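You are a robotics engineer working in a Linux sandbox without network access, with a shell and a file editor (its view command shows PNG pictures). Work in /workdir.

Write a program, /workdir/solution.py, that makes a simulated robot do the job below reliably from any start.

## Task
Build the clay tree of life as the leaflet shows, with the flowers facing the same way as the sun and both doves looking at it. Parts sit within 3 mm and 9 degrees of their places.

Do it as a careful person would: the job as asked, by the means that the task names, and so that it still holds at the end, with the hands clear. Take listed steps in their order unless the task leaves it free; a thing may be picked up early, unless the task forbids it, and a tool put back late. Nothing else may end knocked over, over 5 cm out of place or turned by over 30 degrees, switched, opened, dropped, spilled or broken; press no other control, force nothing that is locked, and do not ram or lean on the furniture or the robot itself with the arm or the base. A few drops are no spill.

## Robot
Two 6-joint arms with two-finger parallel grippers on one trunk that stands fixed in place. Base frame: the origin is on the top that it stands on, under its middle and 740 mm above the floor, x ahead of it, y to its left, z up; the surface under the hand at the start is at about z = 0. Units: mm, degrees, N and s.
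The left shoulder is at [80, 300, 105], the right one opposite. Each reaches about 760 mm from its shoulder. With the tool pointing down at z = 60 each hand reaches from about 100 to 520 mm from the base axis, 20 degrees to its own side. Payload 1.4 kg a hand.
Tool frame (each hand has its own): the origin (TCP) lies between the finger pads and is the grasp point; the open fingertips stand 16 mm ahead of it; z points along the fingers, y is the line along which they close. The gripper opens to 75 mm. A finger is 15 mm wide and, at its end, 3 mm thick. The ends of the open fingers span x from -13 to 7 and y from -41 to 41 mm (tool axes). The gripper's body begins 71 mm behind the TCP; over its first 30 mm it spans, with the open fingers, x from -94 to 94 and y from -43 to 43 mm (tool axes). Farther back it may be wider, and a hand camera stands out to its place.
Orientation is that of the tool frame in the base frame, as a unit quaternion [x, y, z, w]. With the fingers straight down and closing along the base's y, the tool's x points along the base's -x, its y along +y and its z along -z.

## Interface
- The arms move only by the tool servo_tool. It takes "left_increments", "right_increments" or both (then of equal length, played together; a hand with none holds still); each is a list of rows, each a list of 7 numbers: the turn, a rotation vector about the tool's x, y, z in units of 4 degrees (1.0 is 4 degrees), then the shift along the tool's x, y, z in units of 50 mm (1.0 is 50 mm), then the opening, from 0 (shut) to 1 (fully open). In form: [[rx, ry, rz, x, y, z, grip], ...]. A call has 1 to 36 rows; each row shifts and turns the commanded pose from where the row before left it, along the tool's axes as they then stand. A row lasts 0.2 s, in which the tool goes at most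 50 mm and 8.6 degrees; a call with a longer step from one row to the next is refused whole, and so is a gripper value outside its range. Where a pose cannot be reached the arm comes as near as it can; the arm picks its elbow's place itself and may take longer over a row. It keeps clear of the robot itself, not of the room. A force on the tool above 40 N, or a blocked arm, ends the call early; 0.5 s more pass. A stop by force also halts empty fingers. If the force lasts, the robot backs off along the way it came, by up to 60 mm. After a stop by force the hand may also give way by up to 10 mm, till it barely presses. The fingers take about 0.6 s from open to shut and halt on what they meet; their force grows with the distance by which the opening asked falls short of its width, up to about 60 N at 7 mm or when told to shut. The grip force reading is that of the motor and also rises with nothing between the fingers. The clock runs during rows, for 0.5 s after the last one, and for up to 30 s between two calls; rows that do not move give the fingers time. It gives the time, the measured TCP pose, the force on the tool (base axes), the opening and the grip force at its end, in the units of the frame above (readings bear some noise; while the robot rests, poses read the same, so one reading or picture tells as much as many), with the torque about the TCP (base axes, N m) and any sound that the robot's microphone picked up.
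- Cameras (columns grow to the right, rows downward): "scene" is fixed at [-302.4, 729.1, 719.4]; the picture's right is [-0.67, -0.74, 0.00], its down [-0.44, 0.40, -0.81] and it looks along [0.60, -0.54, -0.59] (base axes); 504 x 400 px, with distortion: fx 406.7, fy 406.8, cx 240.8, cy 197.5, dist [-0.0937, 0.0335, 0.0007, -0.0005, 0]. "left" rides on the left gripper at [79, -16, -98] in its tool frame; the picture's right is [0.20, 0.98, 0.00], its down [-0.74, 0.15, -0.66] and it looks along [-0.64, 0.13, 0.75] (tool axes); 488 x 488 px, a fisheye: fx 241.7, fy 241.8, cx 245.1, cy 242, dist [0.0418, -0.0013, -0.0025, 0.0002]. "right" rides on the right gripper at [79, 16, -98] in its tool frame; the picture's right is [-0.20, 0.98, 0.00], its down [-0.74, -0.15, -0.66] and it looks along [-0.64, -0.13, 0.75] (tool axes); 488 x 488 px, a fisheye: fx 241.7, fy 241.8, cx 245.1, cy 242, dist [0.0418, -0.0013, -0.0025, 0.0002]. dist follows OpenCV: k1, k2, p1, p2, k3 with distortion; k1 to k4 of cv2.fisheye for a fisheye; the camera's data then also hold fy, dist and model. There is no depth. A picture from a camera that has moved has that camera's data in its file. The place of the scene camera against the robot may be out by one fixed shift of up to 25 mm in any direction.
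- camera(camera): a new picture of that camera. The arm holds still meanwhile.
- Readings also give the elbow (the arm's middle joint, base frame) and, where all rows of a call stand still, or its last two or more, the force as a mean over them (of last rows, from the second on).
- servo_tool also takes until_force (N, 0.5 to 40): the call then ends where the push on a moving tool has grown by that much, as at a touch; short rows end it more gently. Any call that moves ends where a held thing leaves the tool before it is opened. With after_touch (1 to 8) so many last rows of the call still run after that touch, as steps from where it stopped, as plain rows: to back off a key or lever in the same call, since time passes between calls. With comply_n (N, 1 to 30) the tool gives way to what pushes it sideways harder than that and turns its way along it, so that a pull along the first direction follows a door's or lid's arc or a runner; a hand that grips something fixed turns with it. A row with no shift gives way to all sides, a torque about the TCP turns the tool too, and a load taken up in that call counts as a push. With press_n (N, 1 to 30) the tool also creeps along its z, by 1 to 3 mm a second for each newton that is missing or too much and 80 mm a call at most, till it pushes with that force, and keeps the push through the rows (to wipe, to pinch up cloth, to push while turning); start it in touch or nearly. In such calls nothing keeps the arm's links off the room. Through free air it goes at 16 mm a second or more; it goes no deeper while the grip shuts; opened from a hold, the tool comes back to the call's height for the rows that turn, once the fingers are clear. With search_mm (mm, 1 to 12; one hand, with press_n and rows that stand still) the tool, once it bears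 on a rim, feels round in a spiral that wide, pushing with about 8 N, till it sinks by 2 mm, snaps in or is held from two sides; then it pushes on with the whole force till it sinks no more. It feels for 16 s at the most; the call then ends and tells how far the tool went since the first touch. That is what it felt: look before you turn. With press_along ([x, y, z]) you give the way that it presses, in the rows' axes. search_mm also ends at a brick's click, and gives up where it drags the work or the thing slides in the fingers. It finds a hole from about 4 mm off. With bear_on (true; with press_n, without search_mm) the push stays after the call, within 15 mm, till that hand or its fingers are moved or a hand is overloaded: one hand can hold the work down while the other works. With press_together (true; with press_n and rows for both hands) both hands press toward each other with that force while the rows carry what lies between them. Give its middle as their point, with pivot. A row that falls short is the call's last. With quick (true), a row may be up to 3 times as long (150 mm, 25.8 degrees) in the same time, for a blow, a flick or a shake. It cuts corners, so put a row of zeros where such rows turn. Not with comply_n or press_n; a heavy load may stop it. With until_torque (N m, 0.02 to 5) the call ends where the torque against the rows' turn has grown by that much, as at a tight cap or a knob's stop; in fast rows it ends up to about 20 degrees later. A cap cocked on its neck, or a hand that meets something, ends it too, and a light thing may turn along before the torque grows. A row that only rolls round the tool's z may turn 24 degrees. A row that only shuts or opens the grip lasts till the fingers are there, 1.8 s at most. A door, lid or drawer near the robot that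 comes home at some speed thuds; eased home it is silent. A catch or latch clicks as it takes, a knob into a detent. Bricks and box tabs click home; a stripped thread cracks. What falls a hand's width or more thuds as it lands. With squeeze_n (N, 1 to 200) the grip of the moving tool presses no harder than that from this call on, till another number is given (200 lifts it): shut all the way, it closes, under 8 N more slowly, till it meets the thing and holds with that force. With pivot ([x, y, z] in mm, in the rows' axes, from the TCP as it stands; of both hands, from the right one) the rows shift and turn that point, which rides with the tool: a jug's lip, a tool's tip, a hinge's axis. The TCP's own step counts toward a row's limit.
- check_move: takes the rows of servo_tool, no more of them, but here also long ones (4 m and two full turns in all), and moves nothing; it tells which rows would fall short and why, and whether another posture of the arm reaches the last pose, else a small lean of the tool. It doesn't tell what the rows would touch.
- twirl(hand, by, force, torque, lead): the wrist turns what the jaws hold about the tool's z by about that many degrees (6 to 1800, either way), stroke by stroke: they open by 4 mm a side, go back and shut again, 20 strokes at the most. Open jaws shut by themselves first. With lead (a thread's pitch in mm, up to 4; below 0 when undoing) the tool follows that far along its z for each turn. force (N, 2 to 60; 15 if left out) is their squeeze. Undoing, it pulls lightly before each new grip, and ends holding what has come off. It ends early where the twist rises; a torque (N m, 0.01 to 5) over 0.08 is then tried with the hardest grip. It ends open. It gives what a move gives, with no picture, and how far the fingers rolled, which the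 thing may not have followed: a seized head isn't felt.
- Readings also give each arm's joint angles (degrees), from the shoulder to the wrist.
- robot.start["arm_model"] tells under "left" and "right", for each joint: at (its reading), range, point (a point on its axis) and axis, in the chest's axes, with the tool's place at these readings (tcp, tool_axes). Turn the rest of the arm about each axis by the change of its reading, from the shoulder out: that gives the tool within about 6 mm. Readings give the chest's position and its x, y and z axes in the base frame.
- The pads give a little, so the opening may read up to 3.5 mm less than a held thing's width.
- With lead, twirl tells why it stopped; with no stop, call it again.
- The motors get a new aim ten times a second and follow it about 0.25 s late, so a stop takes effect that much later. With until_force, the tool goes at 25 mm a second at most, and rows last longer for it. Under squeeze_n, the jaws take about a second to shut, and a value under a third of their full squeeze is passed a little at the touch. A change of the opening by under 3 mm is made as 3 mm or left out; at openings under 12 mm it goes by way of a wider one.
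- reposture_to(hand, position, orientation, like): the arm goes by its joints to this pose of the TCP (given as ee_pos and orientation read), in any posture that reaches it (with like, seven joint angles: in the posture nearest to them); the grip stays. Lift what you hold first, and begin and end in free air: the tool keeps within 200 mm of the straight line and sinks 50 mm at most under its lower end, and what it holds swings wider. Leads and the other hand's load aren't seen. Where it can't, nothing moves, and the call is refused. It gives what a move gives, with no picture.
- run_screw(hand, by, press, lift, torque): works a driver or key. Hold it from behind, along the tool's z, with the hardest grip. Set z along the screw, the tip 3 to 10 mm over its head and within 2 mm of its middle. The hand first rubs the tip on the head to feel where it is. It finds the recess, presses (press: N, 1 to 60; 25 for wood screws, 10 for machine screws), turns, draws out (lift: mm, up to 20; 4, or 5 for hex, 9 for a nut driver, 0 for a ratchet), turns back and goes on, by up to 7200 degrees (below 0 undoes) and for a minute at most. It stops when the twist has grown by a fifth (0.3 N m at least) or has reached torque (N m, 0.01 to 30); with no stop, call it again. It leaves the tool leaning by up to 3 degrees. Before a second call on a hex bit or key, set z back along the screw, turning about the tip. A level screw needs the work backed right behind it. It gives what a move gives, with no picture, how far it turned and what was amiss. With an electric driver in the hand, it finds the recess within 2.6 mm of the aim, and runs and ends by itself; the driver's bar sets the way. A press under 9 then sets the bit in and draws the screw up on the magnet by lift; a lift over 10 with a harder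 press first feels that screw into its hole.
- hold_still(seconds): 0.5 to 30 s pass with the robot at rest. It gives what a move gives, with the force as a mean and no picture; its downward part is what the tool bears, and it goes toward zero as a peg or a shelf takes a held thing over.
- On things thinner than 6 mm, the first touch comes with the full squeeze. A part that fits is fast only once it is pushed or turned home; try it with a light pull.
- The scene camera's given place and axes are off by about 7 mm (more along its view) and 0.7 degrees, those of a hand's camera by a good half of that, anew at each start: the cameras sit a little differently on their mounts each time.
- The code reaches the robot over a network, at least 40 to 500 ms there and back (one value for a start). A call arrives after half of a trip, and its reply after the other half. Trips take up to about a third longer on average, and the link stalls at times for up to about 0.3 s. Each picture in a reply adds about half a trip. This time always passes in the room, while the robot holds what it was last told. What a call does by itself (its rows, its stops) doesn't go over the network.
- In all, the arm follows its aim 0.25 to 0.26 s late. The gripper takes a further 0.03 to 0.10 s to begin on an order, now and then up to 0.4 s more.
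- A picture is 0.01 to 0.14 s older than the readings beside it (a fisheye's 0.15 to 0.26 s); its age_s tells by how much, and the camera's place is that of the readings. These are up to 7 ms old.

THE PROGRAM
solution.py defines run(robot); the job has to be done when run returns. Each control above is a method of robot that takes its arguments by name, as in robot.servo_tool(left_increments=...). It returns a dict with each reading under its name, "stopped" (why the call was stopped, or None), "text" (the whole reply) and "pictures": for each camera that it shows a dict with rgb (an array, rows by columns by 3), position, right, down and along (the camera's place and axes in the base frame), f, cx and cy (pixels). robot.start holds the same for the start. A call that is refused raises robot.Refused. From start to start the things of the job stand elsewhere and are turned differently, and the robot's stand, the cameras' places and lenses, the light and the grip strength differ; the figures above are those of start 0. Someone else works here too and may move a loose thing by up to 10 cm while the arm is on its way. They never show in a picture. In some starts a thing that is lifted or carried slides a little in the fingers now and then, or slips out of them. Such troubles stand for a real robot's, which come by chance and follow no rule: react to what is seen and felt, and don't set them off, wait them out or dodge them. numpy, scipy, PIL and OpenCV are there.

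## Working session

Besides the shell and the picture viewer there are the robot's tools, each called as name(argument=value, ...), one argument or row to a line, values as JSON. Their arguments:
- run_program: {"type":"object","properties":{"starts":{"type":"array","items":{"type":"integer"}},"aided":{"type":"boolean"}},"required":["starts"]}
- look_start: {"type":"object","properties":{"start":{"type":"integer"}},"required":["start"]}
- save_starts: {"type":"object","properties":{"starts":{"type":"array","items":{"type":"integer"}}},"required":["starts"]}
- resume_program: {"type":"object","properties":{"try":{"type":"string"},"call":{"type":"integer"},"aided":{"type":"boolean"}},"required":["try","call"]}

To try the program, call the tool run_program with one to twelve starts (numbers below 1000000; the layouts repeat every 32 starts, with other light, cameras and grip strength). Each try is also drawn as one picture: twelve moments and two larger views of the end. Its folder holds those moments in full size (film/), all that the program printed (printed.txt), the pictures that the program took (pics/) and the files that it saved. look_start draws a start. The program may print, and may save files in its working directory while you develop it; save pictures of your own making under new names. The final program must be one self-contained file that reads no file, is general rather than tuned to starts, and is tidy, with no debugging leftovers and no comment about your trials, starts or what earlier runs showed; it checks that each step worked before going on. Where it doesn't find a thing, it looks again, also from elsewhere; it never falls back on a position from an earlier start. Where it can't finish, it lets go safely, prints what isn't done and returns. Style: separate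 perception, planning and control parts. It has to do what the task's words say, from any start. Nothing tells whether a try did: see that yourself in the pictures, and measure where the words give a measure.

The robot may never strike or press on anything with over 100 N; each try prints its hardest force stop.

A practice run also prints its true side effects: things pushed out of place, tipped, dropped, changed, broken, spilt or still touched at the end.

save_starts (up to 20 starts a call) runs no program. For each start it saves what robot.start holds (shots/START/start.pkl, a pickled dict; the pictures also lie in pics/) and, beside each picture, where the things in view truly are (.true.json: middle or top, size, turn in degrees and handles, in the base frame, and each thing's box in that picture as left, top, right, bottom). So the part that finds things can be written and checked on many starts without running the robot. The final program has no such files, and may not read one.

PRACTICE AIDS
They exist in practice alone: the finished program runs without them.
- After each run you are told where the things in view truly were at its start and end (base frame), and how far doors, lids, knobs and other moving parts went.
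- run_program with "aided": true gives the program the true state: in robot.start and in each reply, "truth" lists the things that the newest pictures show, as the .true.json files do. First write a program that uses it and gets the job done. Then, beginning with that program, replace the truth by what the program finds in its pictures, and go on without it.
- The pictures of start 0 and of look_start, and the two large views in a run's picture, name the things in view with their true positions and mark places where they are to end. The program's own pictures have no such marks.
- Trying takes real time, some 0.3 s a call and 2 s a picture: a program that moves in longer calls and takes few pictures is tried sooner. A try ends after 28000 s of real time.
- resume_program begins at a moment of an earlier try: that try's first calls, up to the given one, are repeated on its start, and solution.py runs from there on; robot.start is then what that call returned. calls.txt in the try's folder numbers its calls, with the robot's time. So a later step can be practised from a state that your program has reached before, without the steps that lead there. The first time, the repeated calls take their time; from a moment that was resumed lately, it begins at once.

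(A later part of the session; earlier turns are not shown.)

```bash
cd /workdir; cat src/d_belief.py; python tmp/s2.py 038
```

```text
class Kinematics:
    """One arm's joints; angles in radians, stiffness in N m per radian."""
    STIFFNESS = np.array([300, 330, 330, 20, 12, 10])
    LEAST_BEND = np.radians(22)

    def __init__(self, start, side):
        model, chest = start['arm_model'][side], np.array(start['chest position'])
        self.used = np.flatnonzero(np.linalg.norm(model['axis'], axis=1) > 0.5)
        self.at, self.limits = np.radians(model['at'])[self.used], np.radians(model['range'])[self.used]
        self.points, self.axes = np.array(model['point'])[self.used] + chest, unit(np.array(model['axis'])[self.used])
        self.tool = pose(model['tcp'] + chest, Rotation.from_matrix(np.array(model['tool_axes']).T).as_matrix())
        wrist = self.points[5] + self.axes[5] * ((self.points[4] - self.points[5]) @ self.axes[5])
        self.wrist = transform(inverse(self.tool), wrist)
        self.home = self._angles(self.tool)
        corners = [self._in_plane(p - self.points[0], self.home[0]) for p in (*self.points[1:4], wrist)]
        self.shoulder, self.links = corners[0], np.diff(corners)
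        self.limits[2, 0] = self.at[2] + np.angle(self.links[1] / self.links[0]) + self.LEAST_BEND
        self.senses = np.sign([self.axes[0, 2], np.cross(self.axes[4], self.tool[:3, 2]) @ self.axes[1],
                               -self.axes[5] @ self.tool[:3, 2]])

    @staticmethod
    def _in_plane(vector, bearing):
        return complex(vector[0] * np.cos(bearing) + vector[1] * np.sin(bearing), vector[2])

    def _angles(self, tool):
        """The arm's bearing, and the tool's dip in the arm's plane, its swing out of it and its roll."""
        x, y, _ = transform(tool, self.wrist) - self.points[0]
        bearing = np.arctan2(y, x)
        side = np.array([-np.sin(bearing), np.cos(bearing), 0]) @ tool[:3, :3]
        return np.array([bearing, np.angle(self._in_plane(tool[:3, 2], bearing)),
                         np.arcsin(np.clip(side[2], -1, 1)), np.arctan2(side[1], side[0])])

    def solve(self, tool):
        """Joint angles for a pose, and their least distance to a limit in degrees (below 0: out of reach)."""
        angles = self._angles(tool)
        bearing, dip, swing, roll = wrap(angles - self.home, 2 * np.pi)
        span = (self._in_plane(transform(tool, self.wrist) - self.points[0], angles[0])
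                - self.links[2] * np.exp(1j * dip) - self.shoulder)
        upper, lower = np.abs(self.links[:2])
        cosine = (abs(span) ** 2 + upper ** 2 - lower ** 2) / (2 * upper * abs(span))
        elbow = upper * np.exp(1j * (np.angle(span) + np.arccos(np.clip(cosine, -1, 1))))
        first, second = -np.angle(elbow / self.links[0]), -np.angle((span - elbow) / self.links[1])
        joints = self.at + [self.senses[0] * bearing, first, second - first, -dip - second,
                            self.senses[1] * swing, self.senses[2] * roll]
        margin = np.degrees(np.minimum(joints - self.limits[:, 0], self.limits[:, 1] - joints)).min()
        return joints, min(margin, (upper + lower - abs(span) - 10) / 3)

    def place(self, joints):
        """The tool's pose, and a point on each joint's axis with that axis."""
        moved, points, axes = np.eye(4), [], []
        for point, axis, angle in zip(self.points, self.axes, joints - self.at):
            points.append(transform(moved, point))
            axes.append(moved[:3, :3] @ axis)
            about = rotation(axis * angle)
            moved = moved @ pose(point - about @ point, about)
        return moved @ self.tool, np.array(points), np.array(axes)

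    def within_limits(self, joints, margin=0.03):
        return np.clip(joints, self.limits[:, 0] + margin, self.limits[:, 1] - margin)

    def nearest(self, tool, margin):
        """Joint angles that bring the tool's point to its place, with the tool leaning if it has to."""
        wanted = self.solve(tool)[0]
        joints = self.within_limits(wanted, margin)
        if np.allclose(joints, wanted):
            return joints
        return least_squares(lambda angles: twist_between(self.place(angles)[0], tool) * np.repeat([1, 40], 3), joints,
                             bounds=(self.limits[:, 0] + 0.99 * margin, self.limits[:, 1] - 0.99 * margin), ftol=1e-3).x

    def loaded(self, tool, point, force):
        """The command under which the soft joints push with a force at a point of the tool, without bending."""
        joints = self.solve(tool)[0]
        plain, points, axes = self.place(joints)
        torques = np.cross(axes, transform(tool, point) - points) @ force / 1000
        return self.place(self.within_limits(joints + torques / self.STIFFNESS, 0.004))[0] @ inverse(plain) @ tool


class ArmError:
    """Where a tool truly is, given its reading.

    The unknowns are the joints' zeros (6), their sag per N m (6), the arm's
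    footing (6), and what is left over in the present posture (6).
    """
    LEFT_OVER = spread(0.5, 0.15)
    PRIOR = np.r_[np.radians([2.0] * 6 + [0.6] * 6) ** 2, np.diag(spread((6, 4, 3), 0.4)), np.diag(LEFT_OVER)]

    @staticmethod
    def correct(arm, reading, values):
        """The true pose, and the twists in the base frame that the unknowns give it."""
        joints = arm.solve(reading)[0]
        plain, points, axes = arm.place(joints)
        weights = [(12, 1, points[1:3].mean(0)), (10, 2, points[2:4].mean(0)), (5, 3, points[4]),
                   (7, 5, transform(plain, (-44, 0, -110)))]
        torques = sum(np.sum(np.cross(at - points, (0, 0, -newtons / 1000)) * axes, 1) * (np.arange(6) <= last)
                      for newtons, last, at in weights)
        bent, points, axes = arm.place(joints + values[:6] + values[6:12] * torques)
        footing = pose(arm.points[0])
        true = nudge(nudge(footing, values[12:18]) @ inverse(footing) @ bent @ inverse(plain) @ reading, values[18:])
        turns = np.c_[np.cross(points, axes), axes].T
        return true, np.c_[turns, turns * torques, adjoint(footing), adjoint(true)]


class Belief:
    """A Kalman filter over the arms' errors, the cameras' mounts and the parts' poses.

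    Every frame but the hands' hangs on a parent: a hand, another part, or the table (None).
    """

    def __init__(self, arms, mounts):
        self.arms, self.cov, self.slots = arms, np.zeros((0, 0)), {}
        self.errors, self.readings, self.local, self.parent, self.kind = {}, {}, {}, {}, {}
        self._frames = {}
        for side in arms:
            self.errors[side] = np.zeros(len(ArmError.PRIOR))
            self._restart(side, np.diag(ArmError.PRIOR))
            self.put(side + ' camera', None, side, mounts[side], spread((3, 3, 4), 0.4))

    def copy(self):
        twin = copy.copy(self)
        twin.__dict__.update({name: value.copy() for name, value in vars(self).items()})
        return twin

    def _restart(self, name, cov):
        if name not in self.slots:
            self.slots[name] = slice(len(self.cov), len(self.cov) + len(cov))
            self.cov = np.pad(self.cov, (0, len(cov)))
        slot = self.slots[name]
        self.cov[slot], self.cov[:, slot] = 0, 0
        self.cov[slot, slot] = cov
        self._frames = {}

    def put(self, name, kind, parent, local, cov):
        """Adds a frame or hangs it up anew."""
        self.parent[name], self.local[name] = parent, local
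        if kind:
            self.kind[name] = kind
        self._restart(name, cov)

    def loosen(self, name, cov):
        slot = self.slots[name]
        slot = slice(slot.stop - 6, slot.stop)
        self.cov[slot, slot] += cov

    def read(self, side, reading):
        """Takes a new reading; what was left over in the old posture fades with the way gone."""
        if side in self.readings:
            mm, degrees = gap_between(self.readings[side], reading)
            kept = np.exp(-mm / 60 - degrees / 20 - 0.1 * (mm > 0.4))
            slot = slice(self.slots[side].stop - 6, self.slots[side].stop)
            self.cov[slot] *= kept
            self.cov[:, slot] *= kept
            self.cov[slot, slot] += (1 - kept ** 2) * ArmError.LEFT_OVER
            self.errors[side] = self.errors[side] * np.r_[np.ones(18), np.full(6, kept)]
        self.readings[side] = reading
        self._frames = {}

    def reading_for(self, side, tool):
        """The reading at which the tool truly has this pose."""
        reading = tool
        for _ in range(3):
            reading = reading @ inverse(ArmError.correct(self.arms[side], reading, self.errors[side])[0]) @ tool
        return reading

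    def _frame(self, name):
        if name not in self._frames:
            at, slopes = np.eye(4), np.zeros((6, len(self.cov)))
            if name in self.arms:
                at, slopes[:, self.slots[name]] = ArmError.correct(self.arms[name], self.readings[name],
                                                                   self.errors[name])
            elif name is not None:
                above, inherited = self._frame(self.parent[name])
                at, slopes = above @ self.local[name], inherited.copy()
                slopes[:, self.slots[name]] = adjoint(at)
            self._frames[name] = at, slopes
        return self._frames[name]

    def pose(self, name):
        return self._frame(name)[0]

    def relative(self, name, base):
        """A frame's pose in another, that pose's covariance, and its slopes to the unknowns."""
        (at, slopes), (base_at, base_slopes) = self._frame(name), self._frame(base)
        slopes = adjoint(inverse(at)) @ (slopes - base_slopes)
        return inverse(base_at) @ at, slopes @ self.cov @ slopes.T, slopes

    def _flaws(self, name, base, local):
        """What is wrong with any fit, above all of a held part. A part's size tells little of its distance."""
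        if name not in self.kind:
            return spread(0.12, 0.3)
        kind, ray = self.kind[name], np.zeros(6)
        factor = 3 if self.parent[name] in self.arms else 1
        if self.parent.get(base) in self.arms:
            ray[:3] = (inverse(local)[:3, 3] - kind.middle) / kind.girth * 0.3 * factor
        about_middle = adjoint(shift(*kind.middle))
        return about_middle @ spread(0.12, np.degrees(0.2 * factor / kind.radius)) @ about_middle.T + np.outer(ray, ray)

    def _weigh(self, name, base, fit):
        expected, cov, slopes = self.relative(name, base)
        flaws = self._flaws(name, base, expected)
        inverted = np.linalg.inv(np.eye(6) + fit.information @ (cov + flaws))
        drive = inverted @ (fit.information @ twist_between(expected, fit.local) + fit.pull)
        return slopes, drive, inverted @ fit.information, drive @ (cov + flaws) @ drive

    def surprise(self, name, base, fit):
        return self._weigh(name, base, fit)[3]

    def fuse(self, name, base, fit):
        slopes, drive, gain, _ = self._weigh(name, base, fit)
        lever = self.cov @ slopes.T
        step = lever @ drive
        self.cov = self.cov - lever @ gain @ lever.T
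        self.cov = (self.cov + self.cov.T) / 2
        for other, slot in self.slots.items():
            if other in self.arms:
                self.errors[other] = self.errors[other] + step[slot]
            else:
                self.local[other] = nudge(self.local[other], step[slot])
        self._frames = {}

    def touch(self, name, base, height):
        """Takes in that a part's tip rests on a level face of another, at this height in that one's frame."""
        local, tip = self.relative(name, base)[0], np.array([0, 0, self.kind[name].tip])
        slopes = np.r_[local[2, :3], np.cross(tip, local[2, :3])] / 0.3
        miss = height - transform(local, tip)[2]
        if abs(miss) > 2:
            self.loosen(name, self.jolt(name))
        self.fuse(name, base, Fit(local, np.outer(slopes, slopes), slopes * miss / 0.3, 1, 1))

    def tip_doubt(self, name):
        """The deviation of a held part's tip, in mm."""
        to_tip = adjoint(shift(z=-self.kind[name].tip))[:3]
        return np.sqrt(np.trace(to_tip @ self.relative(name, self.parent[name])[1] @ to_tip.T))

    def forget(self, name):
        del self.kind[name]

    def take(self, side, name, grip):
        """Hangs a part on the hand that has just shut on it; the pads centre it and may turn it a little."""
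        local = self.relative(name, side)[0]
        x, _, z = transform(local, grip.point)
        axis = local[:3, 0 if grip.contact == 'flat' else 2]
        wanted = {'flat': axis * (0, 1, 0), 'line': axis * (1, 0, 1), 'point': axis}[grip.contact]
        local = pose((x, 0, z), rotation(np.cross(axis, unit(wanted))) @ local[:3, :3]) @ shift(*-np.array(grip.point))
        angles = {'flat': (0.4, 0.8, 0.4), 'line': (0.8, 0.8, 0.8), 'point': (1.2, 1.2, 1.2)}[grip.contact]
        from_pads = adjoint(inverse(local) @ shift(x, 0, z))
        self.put(name, None, side, local, from_pads @ spread((0.8, 0.3, 0.8), angles) @ from_pads.T)

    def held_by(self, side):
        return next((name for name in self.kind if self.parent[name] == side), None)

    def only(self, kind_name):
        return next((name for name, kind in self.kind.items() if kind.name == kind_name), None)

    def borne_by(self, base):
        """The parts that have been set on a part, and those on them."""
        return [part for name in self.kind if self.parent[name] == base for part in [name] + self.borne_by(name)]

    def rivals(self, kind, at):
        """The parts that claim much of the same space as one of this kind at this pose, or the other way round."""
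        def share(points, other):
            return np.mean(cKDTree(other).query(points, distance_upper_bound=3)[0] < 3)

        own = transform(at, kind.cloud)
        clouds = {name: transform(self.pose(name), other.cloud) for name, other in self.kind.items()}
        return [name for name, cloud in clouds.items() if share(*sorted((own, cloud), key=len)) > 0.1]

    def laid_out(self, kind=None):
        """The parts that still stand by themselves."""
        return [name for name, own in self.kind.items() if self.parent[name] is None and kind in (None, own)]

    def mesh(self, name):
        return self.kind[name].standing if self.parent[name] is None else self.kind[name].loose

    def jolt(self, name):
        """The covariance of a small sudden move of a part."""
        parent = self.parent[name]
        if parent is None:
            level = adjoint(pose(axes=self.local[name][:3, :3].T))
            return level @ spread((4, 4, 0.3), (0.3, 0.3, 4)) @ level.T
        if parent not in self.arms:
            return spread((0.5, 0.5, 4), 3)
        from_pads = adjoint(inverse(self.local[name]) @ shift(z=6))
        sinking = np.r_[4 * self.pose(parent)[2, :3] * (1, 0, 1), 0, 0, 0]
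        return from_pads @ (spread((1.5, 0.4, 1.5), (1.2, 2.5, 1.2)) + np.outer(sinking, sinking)) @ from_pads.T


class Eyes:
    """Brings the belief into line with pictures."""

    def __init__(self, belief):
        self.belief = belief
        self.cast = {side: np.zeros(3) for side in belief.arms}
< truncated lines 295-350 >
...v, _ = belief.relative(name, self.side + ' camera')
        fit = sighting.fit(expected, cov)
        odd = belief.surprise(name, self.side + ' camera', fit) > 25
        if name in belief.laid_out() and (odd or fit.edges < (0.8 if name in focus else 0.45)):
            other = sighting.fit(expected, cov + belief.jolt(name))
            if convincing(other) and other.edges > 0.5 and merit(other) > merit(fit) + (-0.03 if odd else 0.12):
                return other, belief.jolt(name)
        return fit, None

    def _fit_held(self, belief, name, sighting):
        """Likewise for the held part, which is taken to have slid only where its imprint says so."""
        expected, cov, _ = belief.relative(name, self.side + ' camera')
        middle = transform(expected, sighting.points.mean(0))
        rays = pixel_slopes(self.picture, np.array([middle, middle]), np.eye(2))
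        moved, alike = self.imprints[name].compare(self.picture, unit(rays @ -self.picture.pose[2, :3]))
        start = pose(np.linalg.pinv(rays) @ moved) @ expected
        jolt = belief.jolt(name) * min(moved @ moved / 36, 1)
        reaches = (5, 3, 2) if sighting.doubt(start, cov + jolt) > 0.8 else (3, 2)
        fit = sighting.refine(expected, cov + jolt, start, reaches)
        if alike < 0.35 or (moved.any() and not convincing(fit)):
            others = [other for other in self._trace(belief, name) if convincing(other[0])]
            other = max(others, key=lambda other: merit(other[0]), default=None)
            if other and merit(other[0]) > merit(fit) + 0.12:
                return other
        return fit, jolt if moved.any() else None

    def _trace(self, belief, name):
        """Fits the held part all along the way that it may have slid. Gives each fit with its jolt."""
        local, jolt = belief.local[name], belief.jolt(name)
        down = -unit(belief.pose(self.side)[2, :3] * (1, 0, 1))
        for drop in range(0, 1 if belief.kind[name].stem else 41, 8):
            trial, lower = belief.copy(), shift(*drop * down) @ local
            trial.put(name, None, self.side, lower, jolt + belief.relative(name, self.side)[1])
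            names, drawing = self.draw(trial)
            sighting, step = Sighting(drawing, names.index(name)), twist_between(local, lower)
            if sighting.usable:
                yield sighting.fit(*trial.relative(name, self.side + ' camera')[:2]), jolt + np.outer(step, step)

    def _commit(self, trial, seen, jolts):
        """Draws the parts where the first round found them, and fuses the finer fits."""
        belief, camera = self.belief, self.side + ' camera'
        for name in belief.kind:
            belief.loosen(name, jolts.get(name, 1e-4 * belief.jolt(name)))
        names, drawing = self.draw(trial)
        self.fits, tints = {}, [np.zeros((30, 3))]
        for name in (name for name in seen if name in names):
            sighting = Sighting(drawing, names.index(name))
            if sighting.usable:
                fit = self.fits[name] = sighting.refine(*belief.relative(name, camera)[:2], sighting.drawn, (2, 2))
                belief.fuse(name, camera, fit)
                tints.append(sighting.tints(fit.local))
        self.cast[self.side] = self.cast[self.side] + 0.5 * np.median(np.vstack(tints), 0)

    def _spots(self, kind, taken, middle, reach):
        """Places on the table where a kind's paint stands out."""
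        steps = np.arange(-reach, reach + 1, 2.0)
        grid = np.stack(np.meshgrid(steps + middle[0], steps + middle[1], [kind.rest + kind.key.height]), -1)[:, :, 0]
        pixels = self.picture.project(grid)
        paint = self.picture.paint_map(kind.key.paint) ** 2 * ~taken
        flat = (self.picture.look_up(paint, pixels) * self.picture.inside(pixels)).astype(np.float32)
        size = kind.key.radius / 2
        peaks = cv2.GaussianBlur(flat, (0, 0), 0.6 * size) - cv2.GaussianBlur(flat, (0, 0), 2 * size)
        highest = cv2.dilate(peaks, np.ones((int(4 * size) | 1,) * 2))
        rows, columns = np.nonzero((peaks >= highest) & (peaks > 0.07))
        best = np.argsort(-peaks[rows, columns])[:6]
        return grid[rows[best], columns[best], :2]

    def _rate(self, mesh, poses, count):
        """How well a mesh's paints show at each of the poses."""
        points, quads = mesh.sample(count, mesh.areas ** 0.8 * (mesh.paint != HOLE) * (mesh.normals[:, 2] > -0.5))
        placings = inverse(self.picture.pose) @ poses
        eyes = -np.einsum('nij,ni->nj', placings[:, :3, :3], placings[:, :3, 3])
        weights = np.maximum(unit(eyes) @ mesh.normals[quads].T, 0)
        scores = paint_scores(self.picture, placings, points, mesh.paint[quads], 2.0)
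        return np.sum((scores - 0.3) * weights, 1) / weights.sum(1).mean()

    def _shifts(self, name, load, reach):
        """The likeliest poses of a part that has been moved with others on it."""
        steps, last = np.arange(-reach, reach + 1, 7), self.belief.pose(name)
        shifts = np.array([shift(x, y) for x, y in product(steps, steps) if np.hypot(x, y) < reach])
        poses = np.concatenate([shifts @ last @ turn(z=yaw) for yaw in range(-32, 33, 8)])
        scores = sum(self._rate(mesh, poses @ on, 30) * np.sqrt(mesh.areas.sum())
                     for mesh, on in load + [(self.belief.mesh(name), np.eye(4))])
        return poses[np.argsort(-scores)[:4]]

    def _turns(self, kind, spot, tilt):
        """The likeliest poses of a part near a spot, by its paints."""
        offsets = kind.key.radius * np.array([-0.5, -0.25, 0, 0.25, 0.5])
        if tilt:
            yaws = np.arange(90, 450 if kind.period else 270, 9)
        elif kind.name == 'foot':
            yaws = np.arange(-45, 45, 6)
        else:
            yaws = np.arange(-90, kind.period - 90, 9) if kind.period > 90 else [0]
        stance = shift(z=kind.rest + kind.key.height) @ turn(y=tilt) @ shift(z=-kind.key.height)
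        poses = np.array([shift(spot[0] + x, spot[1] + y) @ turn(z=yaw) @ stance
                          for yaw, x, y in product(yaws, offsets, offsets)])
        by_yaw = self._rate(kind.standing, poses, 260).reshape(len(yaws), -1)
        first = np.argmax(by_yaw.max(1))
        second = np.argmax(by_yaw.max(1) - 9 * (np.abs(wrap(np.array(yaws) - yaws[first], 180)) < 25))
        return [poses[k * by_yaw.shape[1] + by_yaw[k].argmax()] for k in {first, second} if by_yaw[k].max() > 0.03]

    def find(self, name, kind, middle, reach):
        """Looks for a part on the table that the belief doesn't explain yet, and enters it."""
        others, camera = self.belief.copy(), self.side + ' camera'
        load = [(others.mesh(part), others.relative(part, name)[0]) for part in others.borne_by(name)]
        for part in [name] + others.borne_by(name):
            others.kind.pop(part, None)
        taken = cv2.dilate((self.draw(others)[1].item >= 0).astype(np.uint8), np.ones((5, 5))) > 0
        best, tilts = None, [0, kind.fall.angle] if self.upset and kind.fall else [0]
        by_spot = ([guess for tilt in tilts for guess in self._turns(kind, spot, tilt)]
                   for spot in self._spots(kind, taken, middle, reach))
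        for guesses in [self._shifts(name, load, reach)] if load else by_spot:
            for guess in guesses:
                fit, trial = self._try_pose(others, name, kind, guess, load)
                plain = fit and fit.edges > kind.key.edges and fit.paint > 0.65
                if plain and (not best or merit(fit) > merit(best[0])):
                    rivals = others.rivals(kind, trial.pose(name))
                    if all(others.kind[rival].radius < kind.radius for rival in rivals):
                        best = fit, trial
            if best:
                break
        if not best:
            return False
        found = best[1].pose(name)
        if not self.astray(kind):
            found = shift(*found[:2, 3], kind.rest) @ turn(z=heading(found))
        self.belief.put(name, kind, None, found, self.unplaced(kind, found))
        self.belief.fuse(name, camera, best[0])
        self.fits[name] = best[0]
        self.votes[name] = 0
        return True

    def astray(self, kind):
        """Once something has fallen, the parts that stand free may be off their board, or askew."""
        return self.upset and kind.rest == BOUGH_BOARD

    def unplaced(self, kind, at):
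        """The covariance of a find before its fit."""
        height, tilt = (7, 8) if self.astray(kind) else (0.4, 0.4)
        level = adjoint(pose(axes=at[:3, :3].T))
        return (level @ spread((30, 30, height), 0) @ level.T
                + spread(0, (tilt, tilt, 15 if kind.period > 90 or kind.name == 'foot' else 0.1)))

    def _try_pose(self, others, name, kind, guess, load):
        camera, fit = self.side + ' camera', None
        trial = others.copy()
        trial.put(name, None, None, guess, self.unplaced(kind, guess))
        expected, cov, _ = trial.relative(name, camera)
        local = expected
        for stage in range(2):
            at = others.pose(camera) @ local
            drawing = self.draw(others, [(mesh, at @ on) for mesh, on in load] + [(kind.standing, at)])[1]
            sighting = Sighting(drawing, len(drawing.items) - 1)
            if not sighting.usable or len(sighting.contour.points) < 30:
                return None, None
            if stage == 0:
                local = sighting.search(local, spread((3, 3, 1), (1, 1, 5)))
            fit = sighting.refine(expected, cov, local, (3, 2, 2) if stage else (5, 4, 3))
            local = fit.local
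            if fit.paint < 0.5:
                return None, None
        if trial.surprise(name, camera, fit) > 20:
            return None, None
        trial.fuse(name, camera, fit)
        return fit, trial

    def wanted(self, kind):
        """How many parts of a kind should still be standing on the table."""
        belief = self.belief
        used = sum(own is kind and belief.parent[name] is not None for name, own in belief.kind.items())
        return SUPPLY[kind.name] - used

    def lacking(self, kind):
        return sum(self.votes[name] > 0 for name in self.belief.laid_out(kind)) < self.wanted(kind)

    def side_of(self, name):
        return 'left' if self.belief.pose(name)[1, 3] > 0 else 'right'

    def doubt(self, side):
        """Has the parts on one side of the table confirmed anew."""
        for name in self.belief.laid_out():
            if self.side_of(name) == side and not self.belief.borne_by(name):
                self.votes[name] = 0

    def unsure_sides(self):
        """The sides of the table on which a part may still have to be found or confirmed."""
        sides = set()
        for kind in filter(self.lacking, KINDS.values()):
            names = self.belief.laid_out(kind)
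            sides |= set(self.belief.arms if len(names) < self.wanted(kind) else map(self.side_of, names))
        return sides

    def discover(self):
        """Enters parts that haven't been seen before, and drops finds that don't bear out."""
        belief = self.belief
        for kind in (KINDS[name] for name in SUPPLY):
            for name in belief.laid_out(kind):
                rivals = belief.rivals(kind, belief.pose(name))
                doubtful = self.votes[name] < 0 or any(belief.kind[rival].radius > kind.radius for rival in rivals)
                if doubtful and not belief.borne_by(name):
                    belief.forget(name)
            for name in (f'{kind.name} {k + 1}' for k in range(2 * SUPPLY[kind.name] + 1)):
                if name not in belief.kind and not (self.lacking(kind)
                                                    and self.find(name, kind, belief.pose(self.side)[:2, 3], 240)):
                    break

    def keep_best(self):
        """Drops the finds of which there are too many."""
        belief = self.belief
        for kind in KINDS.values():
            ranked = sorted(belief.laid_out(kind), key=lambda name: (not belief.borne_by(name), -self.votes[name]))
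            for name in ranked[self.wanted(kind):]:
                belief.forget(name)

    def square_apples(self):
        """An apple's peg is hidden, but it stands square to the board like those of its neighbours."""
        belief = self.belief
        flat = [name for name in belief.laid_out() if belief.kind[name].stem and belief.kind[name].period > 90]
        yaw = np.median([wrap(heading(belief.pose(name)), 90) for name in flat] or [0])
        for name in belief.laid_out(KINDS['apple']):
            squared = pose(belief.pose(name)[:3, 3]) @ turn(z=yaw)
            belief.put(name, None, None, squared, spread((1, 1, 0.4), (0.4, 0.4, 0.1)))
== 038_start64
  19 green bough | 54 calls, tries 1 Fmax 15 | L y-90 p25 s0 -0.68 | LEFT 0.7 @-0.2,-0.5,0.4
 146 pink flower | 98 calls, tries 2 Fmax 18 | L y-90 p25 s0 -0.73 | [0 0] 0.77 pink flower 2 0.3,-3.6,-0.0,-0.2,-0.1,0.2 | touch | LEFT 12.4 @-0.7,0.6,12.9 | touch | LEFT 0.8 @-0.2,-1.3,-0.1
== 038_start65
  19 green bough | 70 calls, tries 1 Fmax 11 | L y-90 p25 s0 -1.72 | [  4 -11] 0.47 green bough 1 0.2,1.5,-6.7,-0.3,-0.4,-0.7 | LEFT 0.4 @-0.3,-0.1,0.3
 338 bead | 63 calls, tries 1 Fmax 9 | L y-90 p-25 s-90 -1.15 | LEFT -1.3 @1.1,-0.1,-0.1
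 690 dove | 103 calls, tries 3 Fmax 11 | R y90 p40 s0 -1.65 | [0 0] 0.88 dove 2 0.4,3.1,-0.3,0.0,-0.0,0.7 | LEFT 11.8 @-0.3,0.9,11.6 | touch | LEFT 12.4 @0.4,-0.8,12.6 | LEFT -0.1 @0.3,0.5,-0.2
== 038_start66
== 038_start67
 240 candle | 515 calls, tries 17 Fmax 13 | R y60 p40 s15 -0.47 | LEFT 16.3 @1.6,2.0,15.2 | touch | LEFT 9.5 @-1.4,0.2,9.7 | LEFT 11.8 @2.6,3.7,9.1 | LEFT 7.3 @-0.7,-3.8,9.8 | LEFT 9.0 @-1.4,-0.4,9.7 | REPLY None ["right hand out of reach, approached as far as the arm can: row 2 (row 2: the  | TROUBLE in reach a pose is out of reach | LEFT 7.2 @-1.2,-4.0,9.9 | LEFT 9.4 @-1.4,0.4,9.5 | TROUBLE in plug the candle would
 755 candle | 59 calls, tries 0 Fmax 3 | survey | TROUBLE in fill no candle was found
== 038_start68
  19 green bough | 71 calls, tries 2 Fmax 14 | L y-90 p20 s0 -1.41 | LEFT 0.4 @0.1,-0.1,0.3
inspected {'be1': -1}
== 038_start69
 245 candle | 169 calls, tries 5 Fmax 11 | R y60 p40 s15 -0.50 | LEFT 16.5 @1.2,2.9,14.9 | touch | LEFT 12.7 @-0.2,0.3,12.6 | LEFT inf @0.8,3.8,-8.8 | LEFT 12.0 @0.2,-0.4,12.1 | touch | LEFT 0.8 @0.6,2.1,-0.4
 461 bead | 72 calls, tries 1 Fmax 15 | L y-90 p-25 s-90 -1.21 | found bead 1 [348.7 443.9   9. ] 0 lean 0 0.96 0.97 | TROUBLE in pick the bead was not where it had been | survey | L y-90 p-30 s-90 -1.09 | LEFT -0.0 @0.6,-0.4,0.0
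== 038_start70
  19 green bough | 64 calls, tries 1 Fmax 12 | L y-90 p20 s0 -0.73 | LEFT 0.1 @-0.0,0.0,0.1
== 038_start71
  37 green bough | 64 calls, tries 2 Fmax 12 | L y90 p30 s-180 -1.92 | LEFT -0.1 @-0.0,-0.1,-0.1
== 038_start72
== 038_start73
inspected {'be2': -1}
== 038_start74
== 038_start75
 237 candle | 81 calls, tries 2 Fmax 11 | R y60 p40 s15 -0.46 | LEFT 16.4 @2.4,2.2,15.0 | touch | LEFT -0.2 @0.2,0.4,-0.5
```

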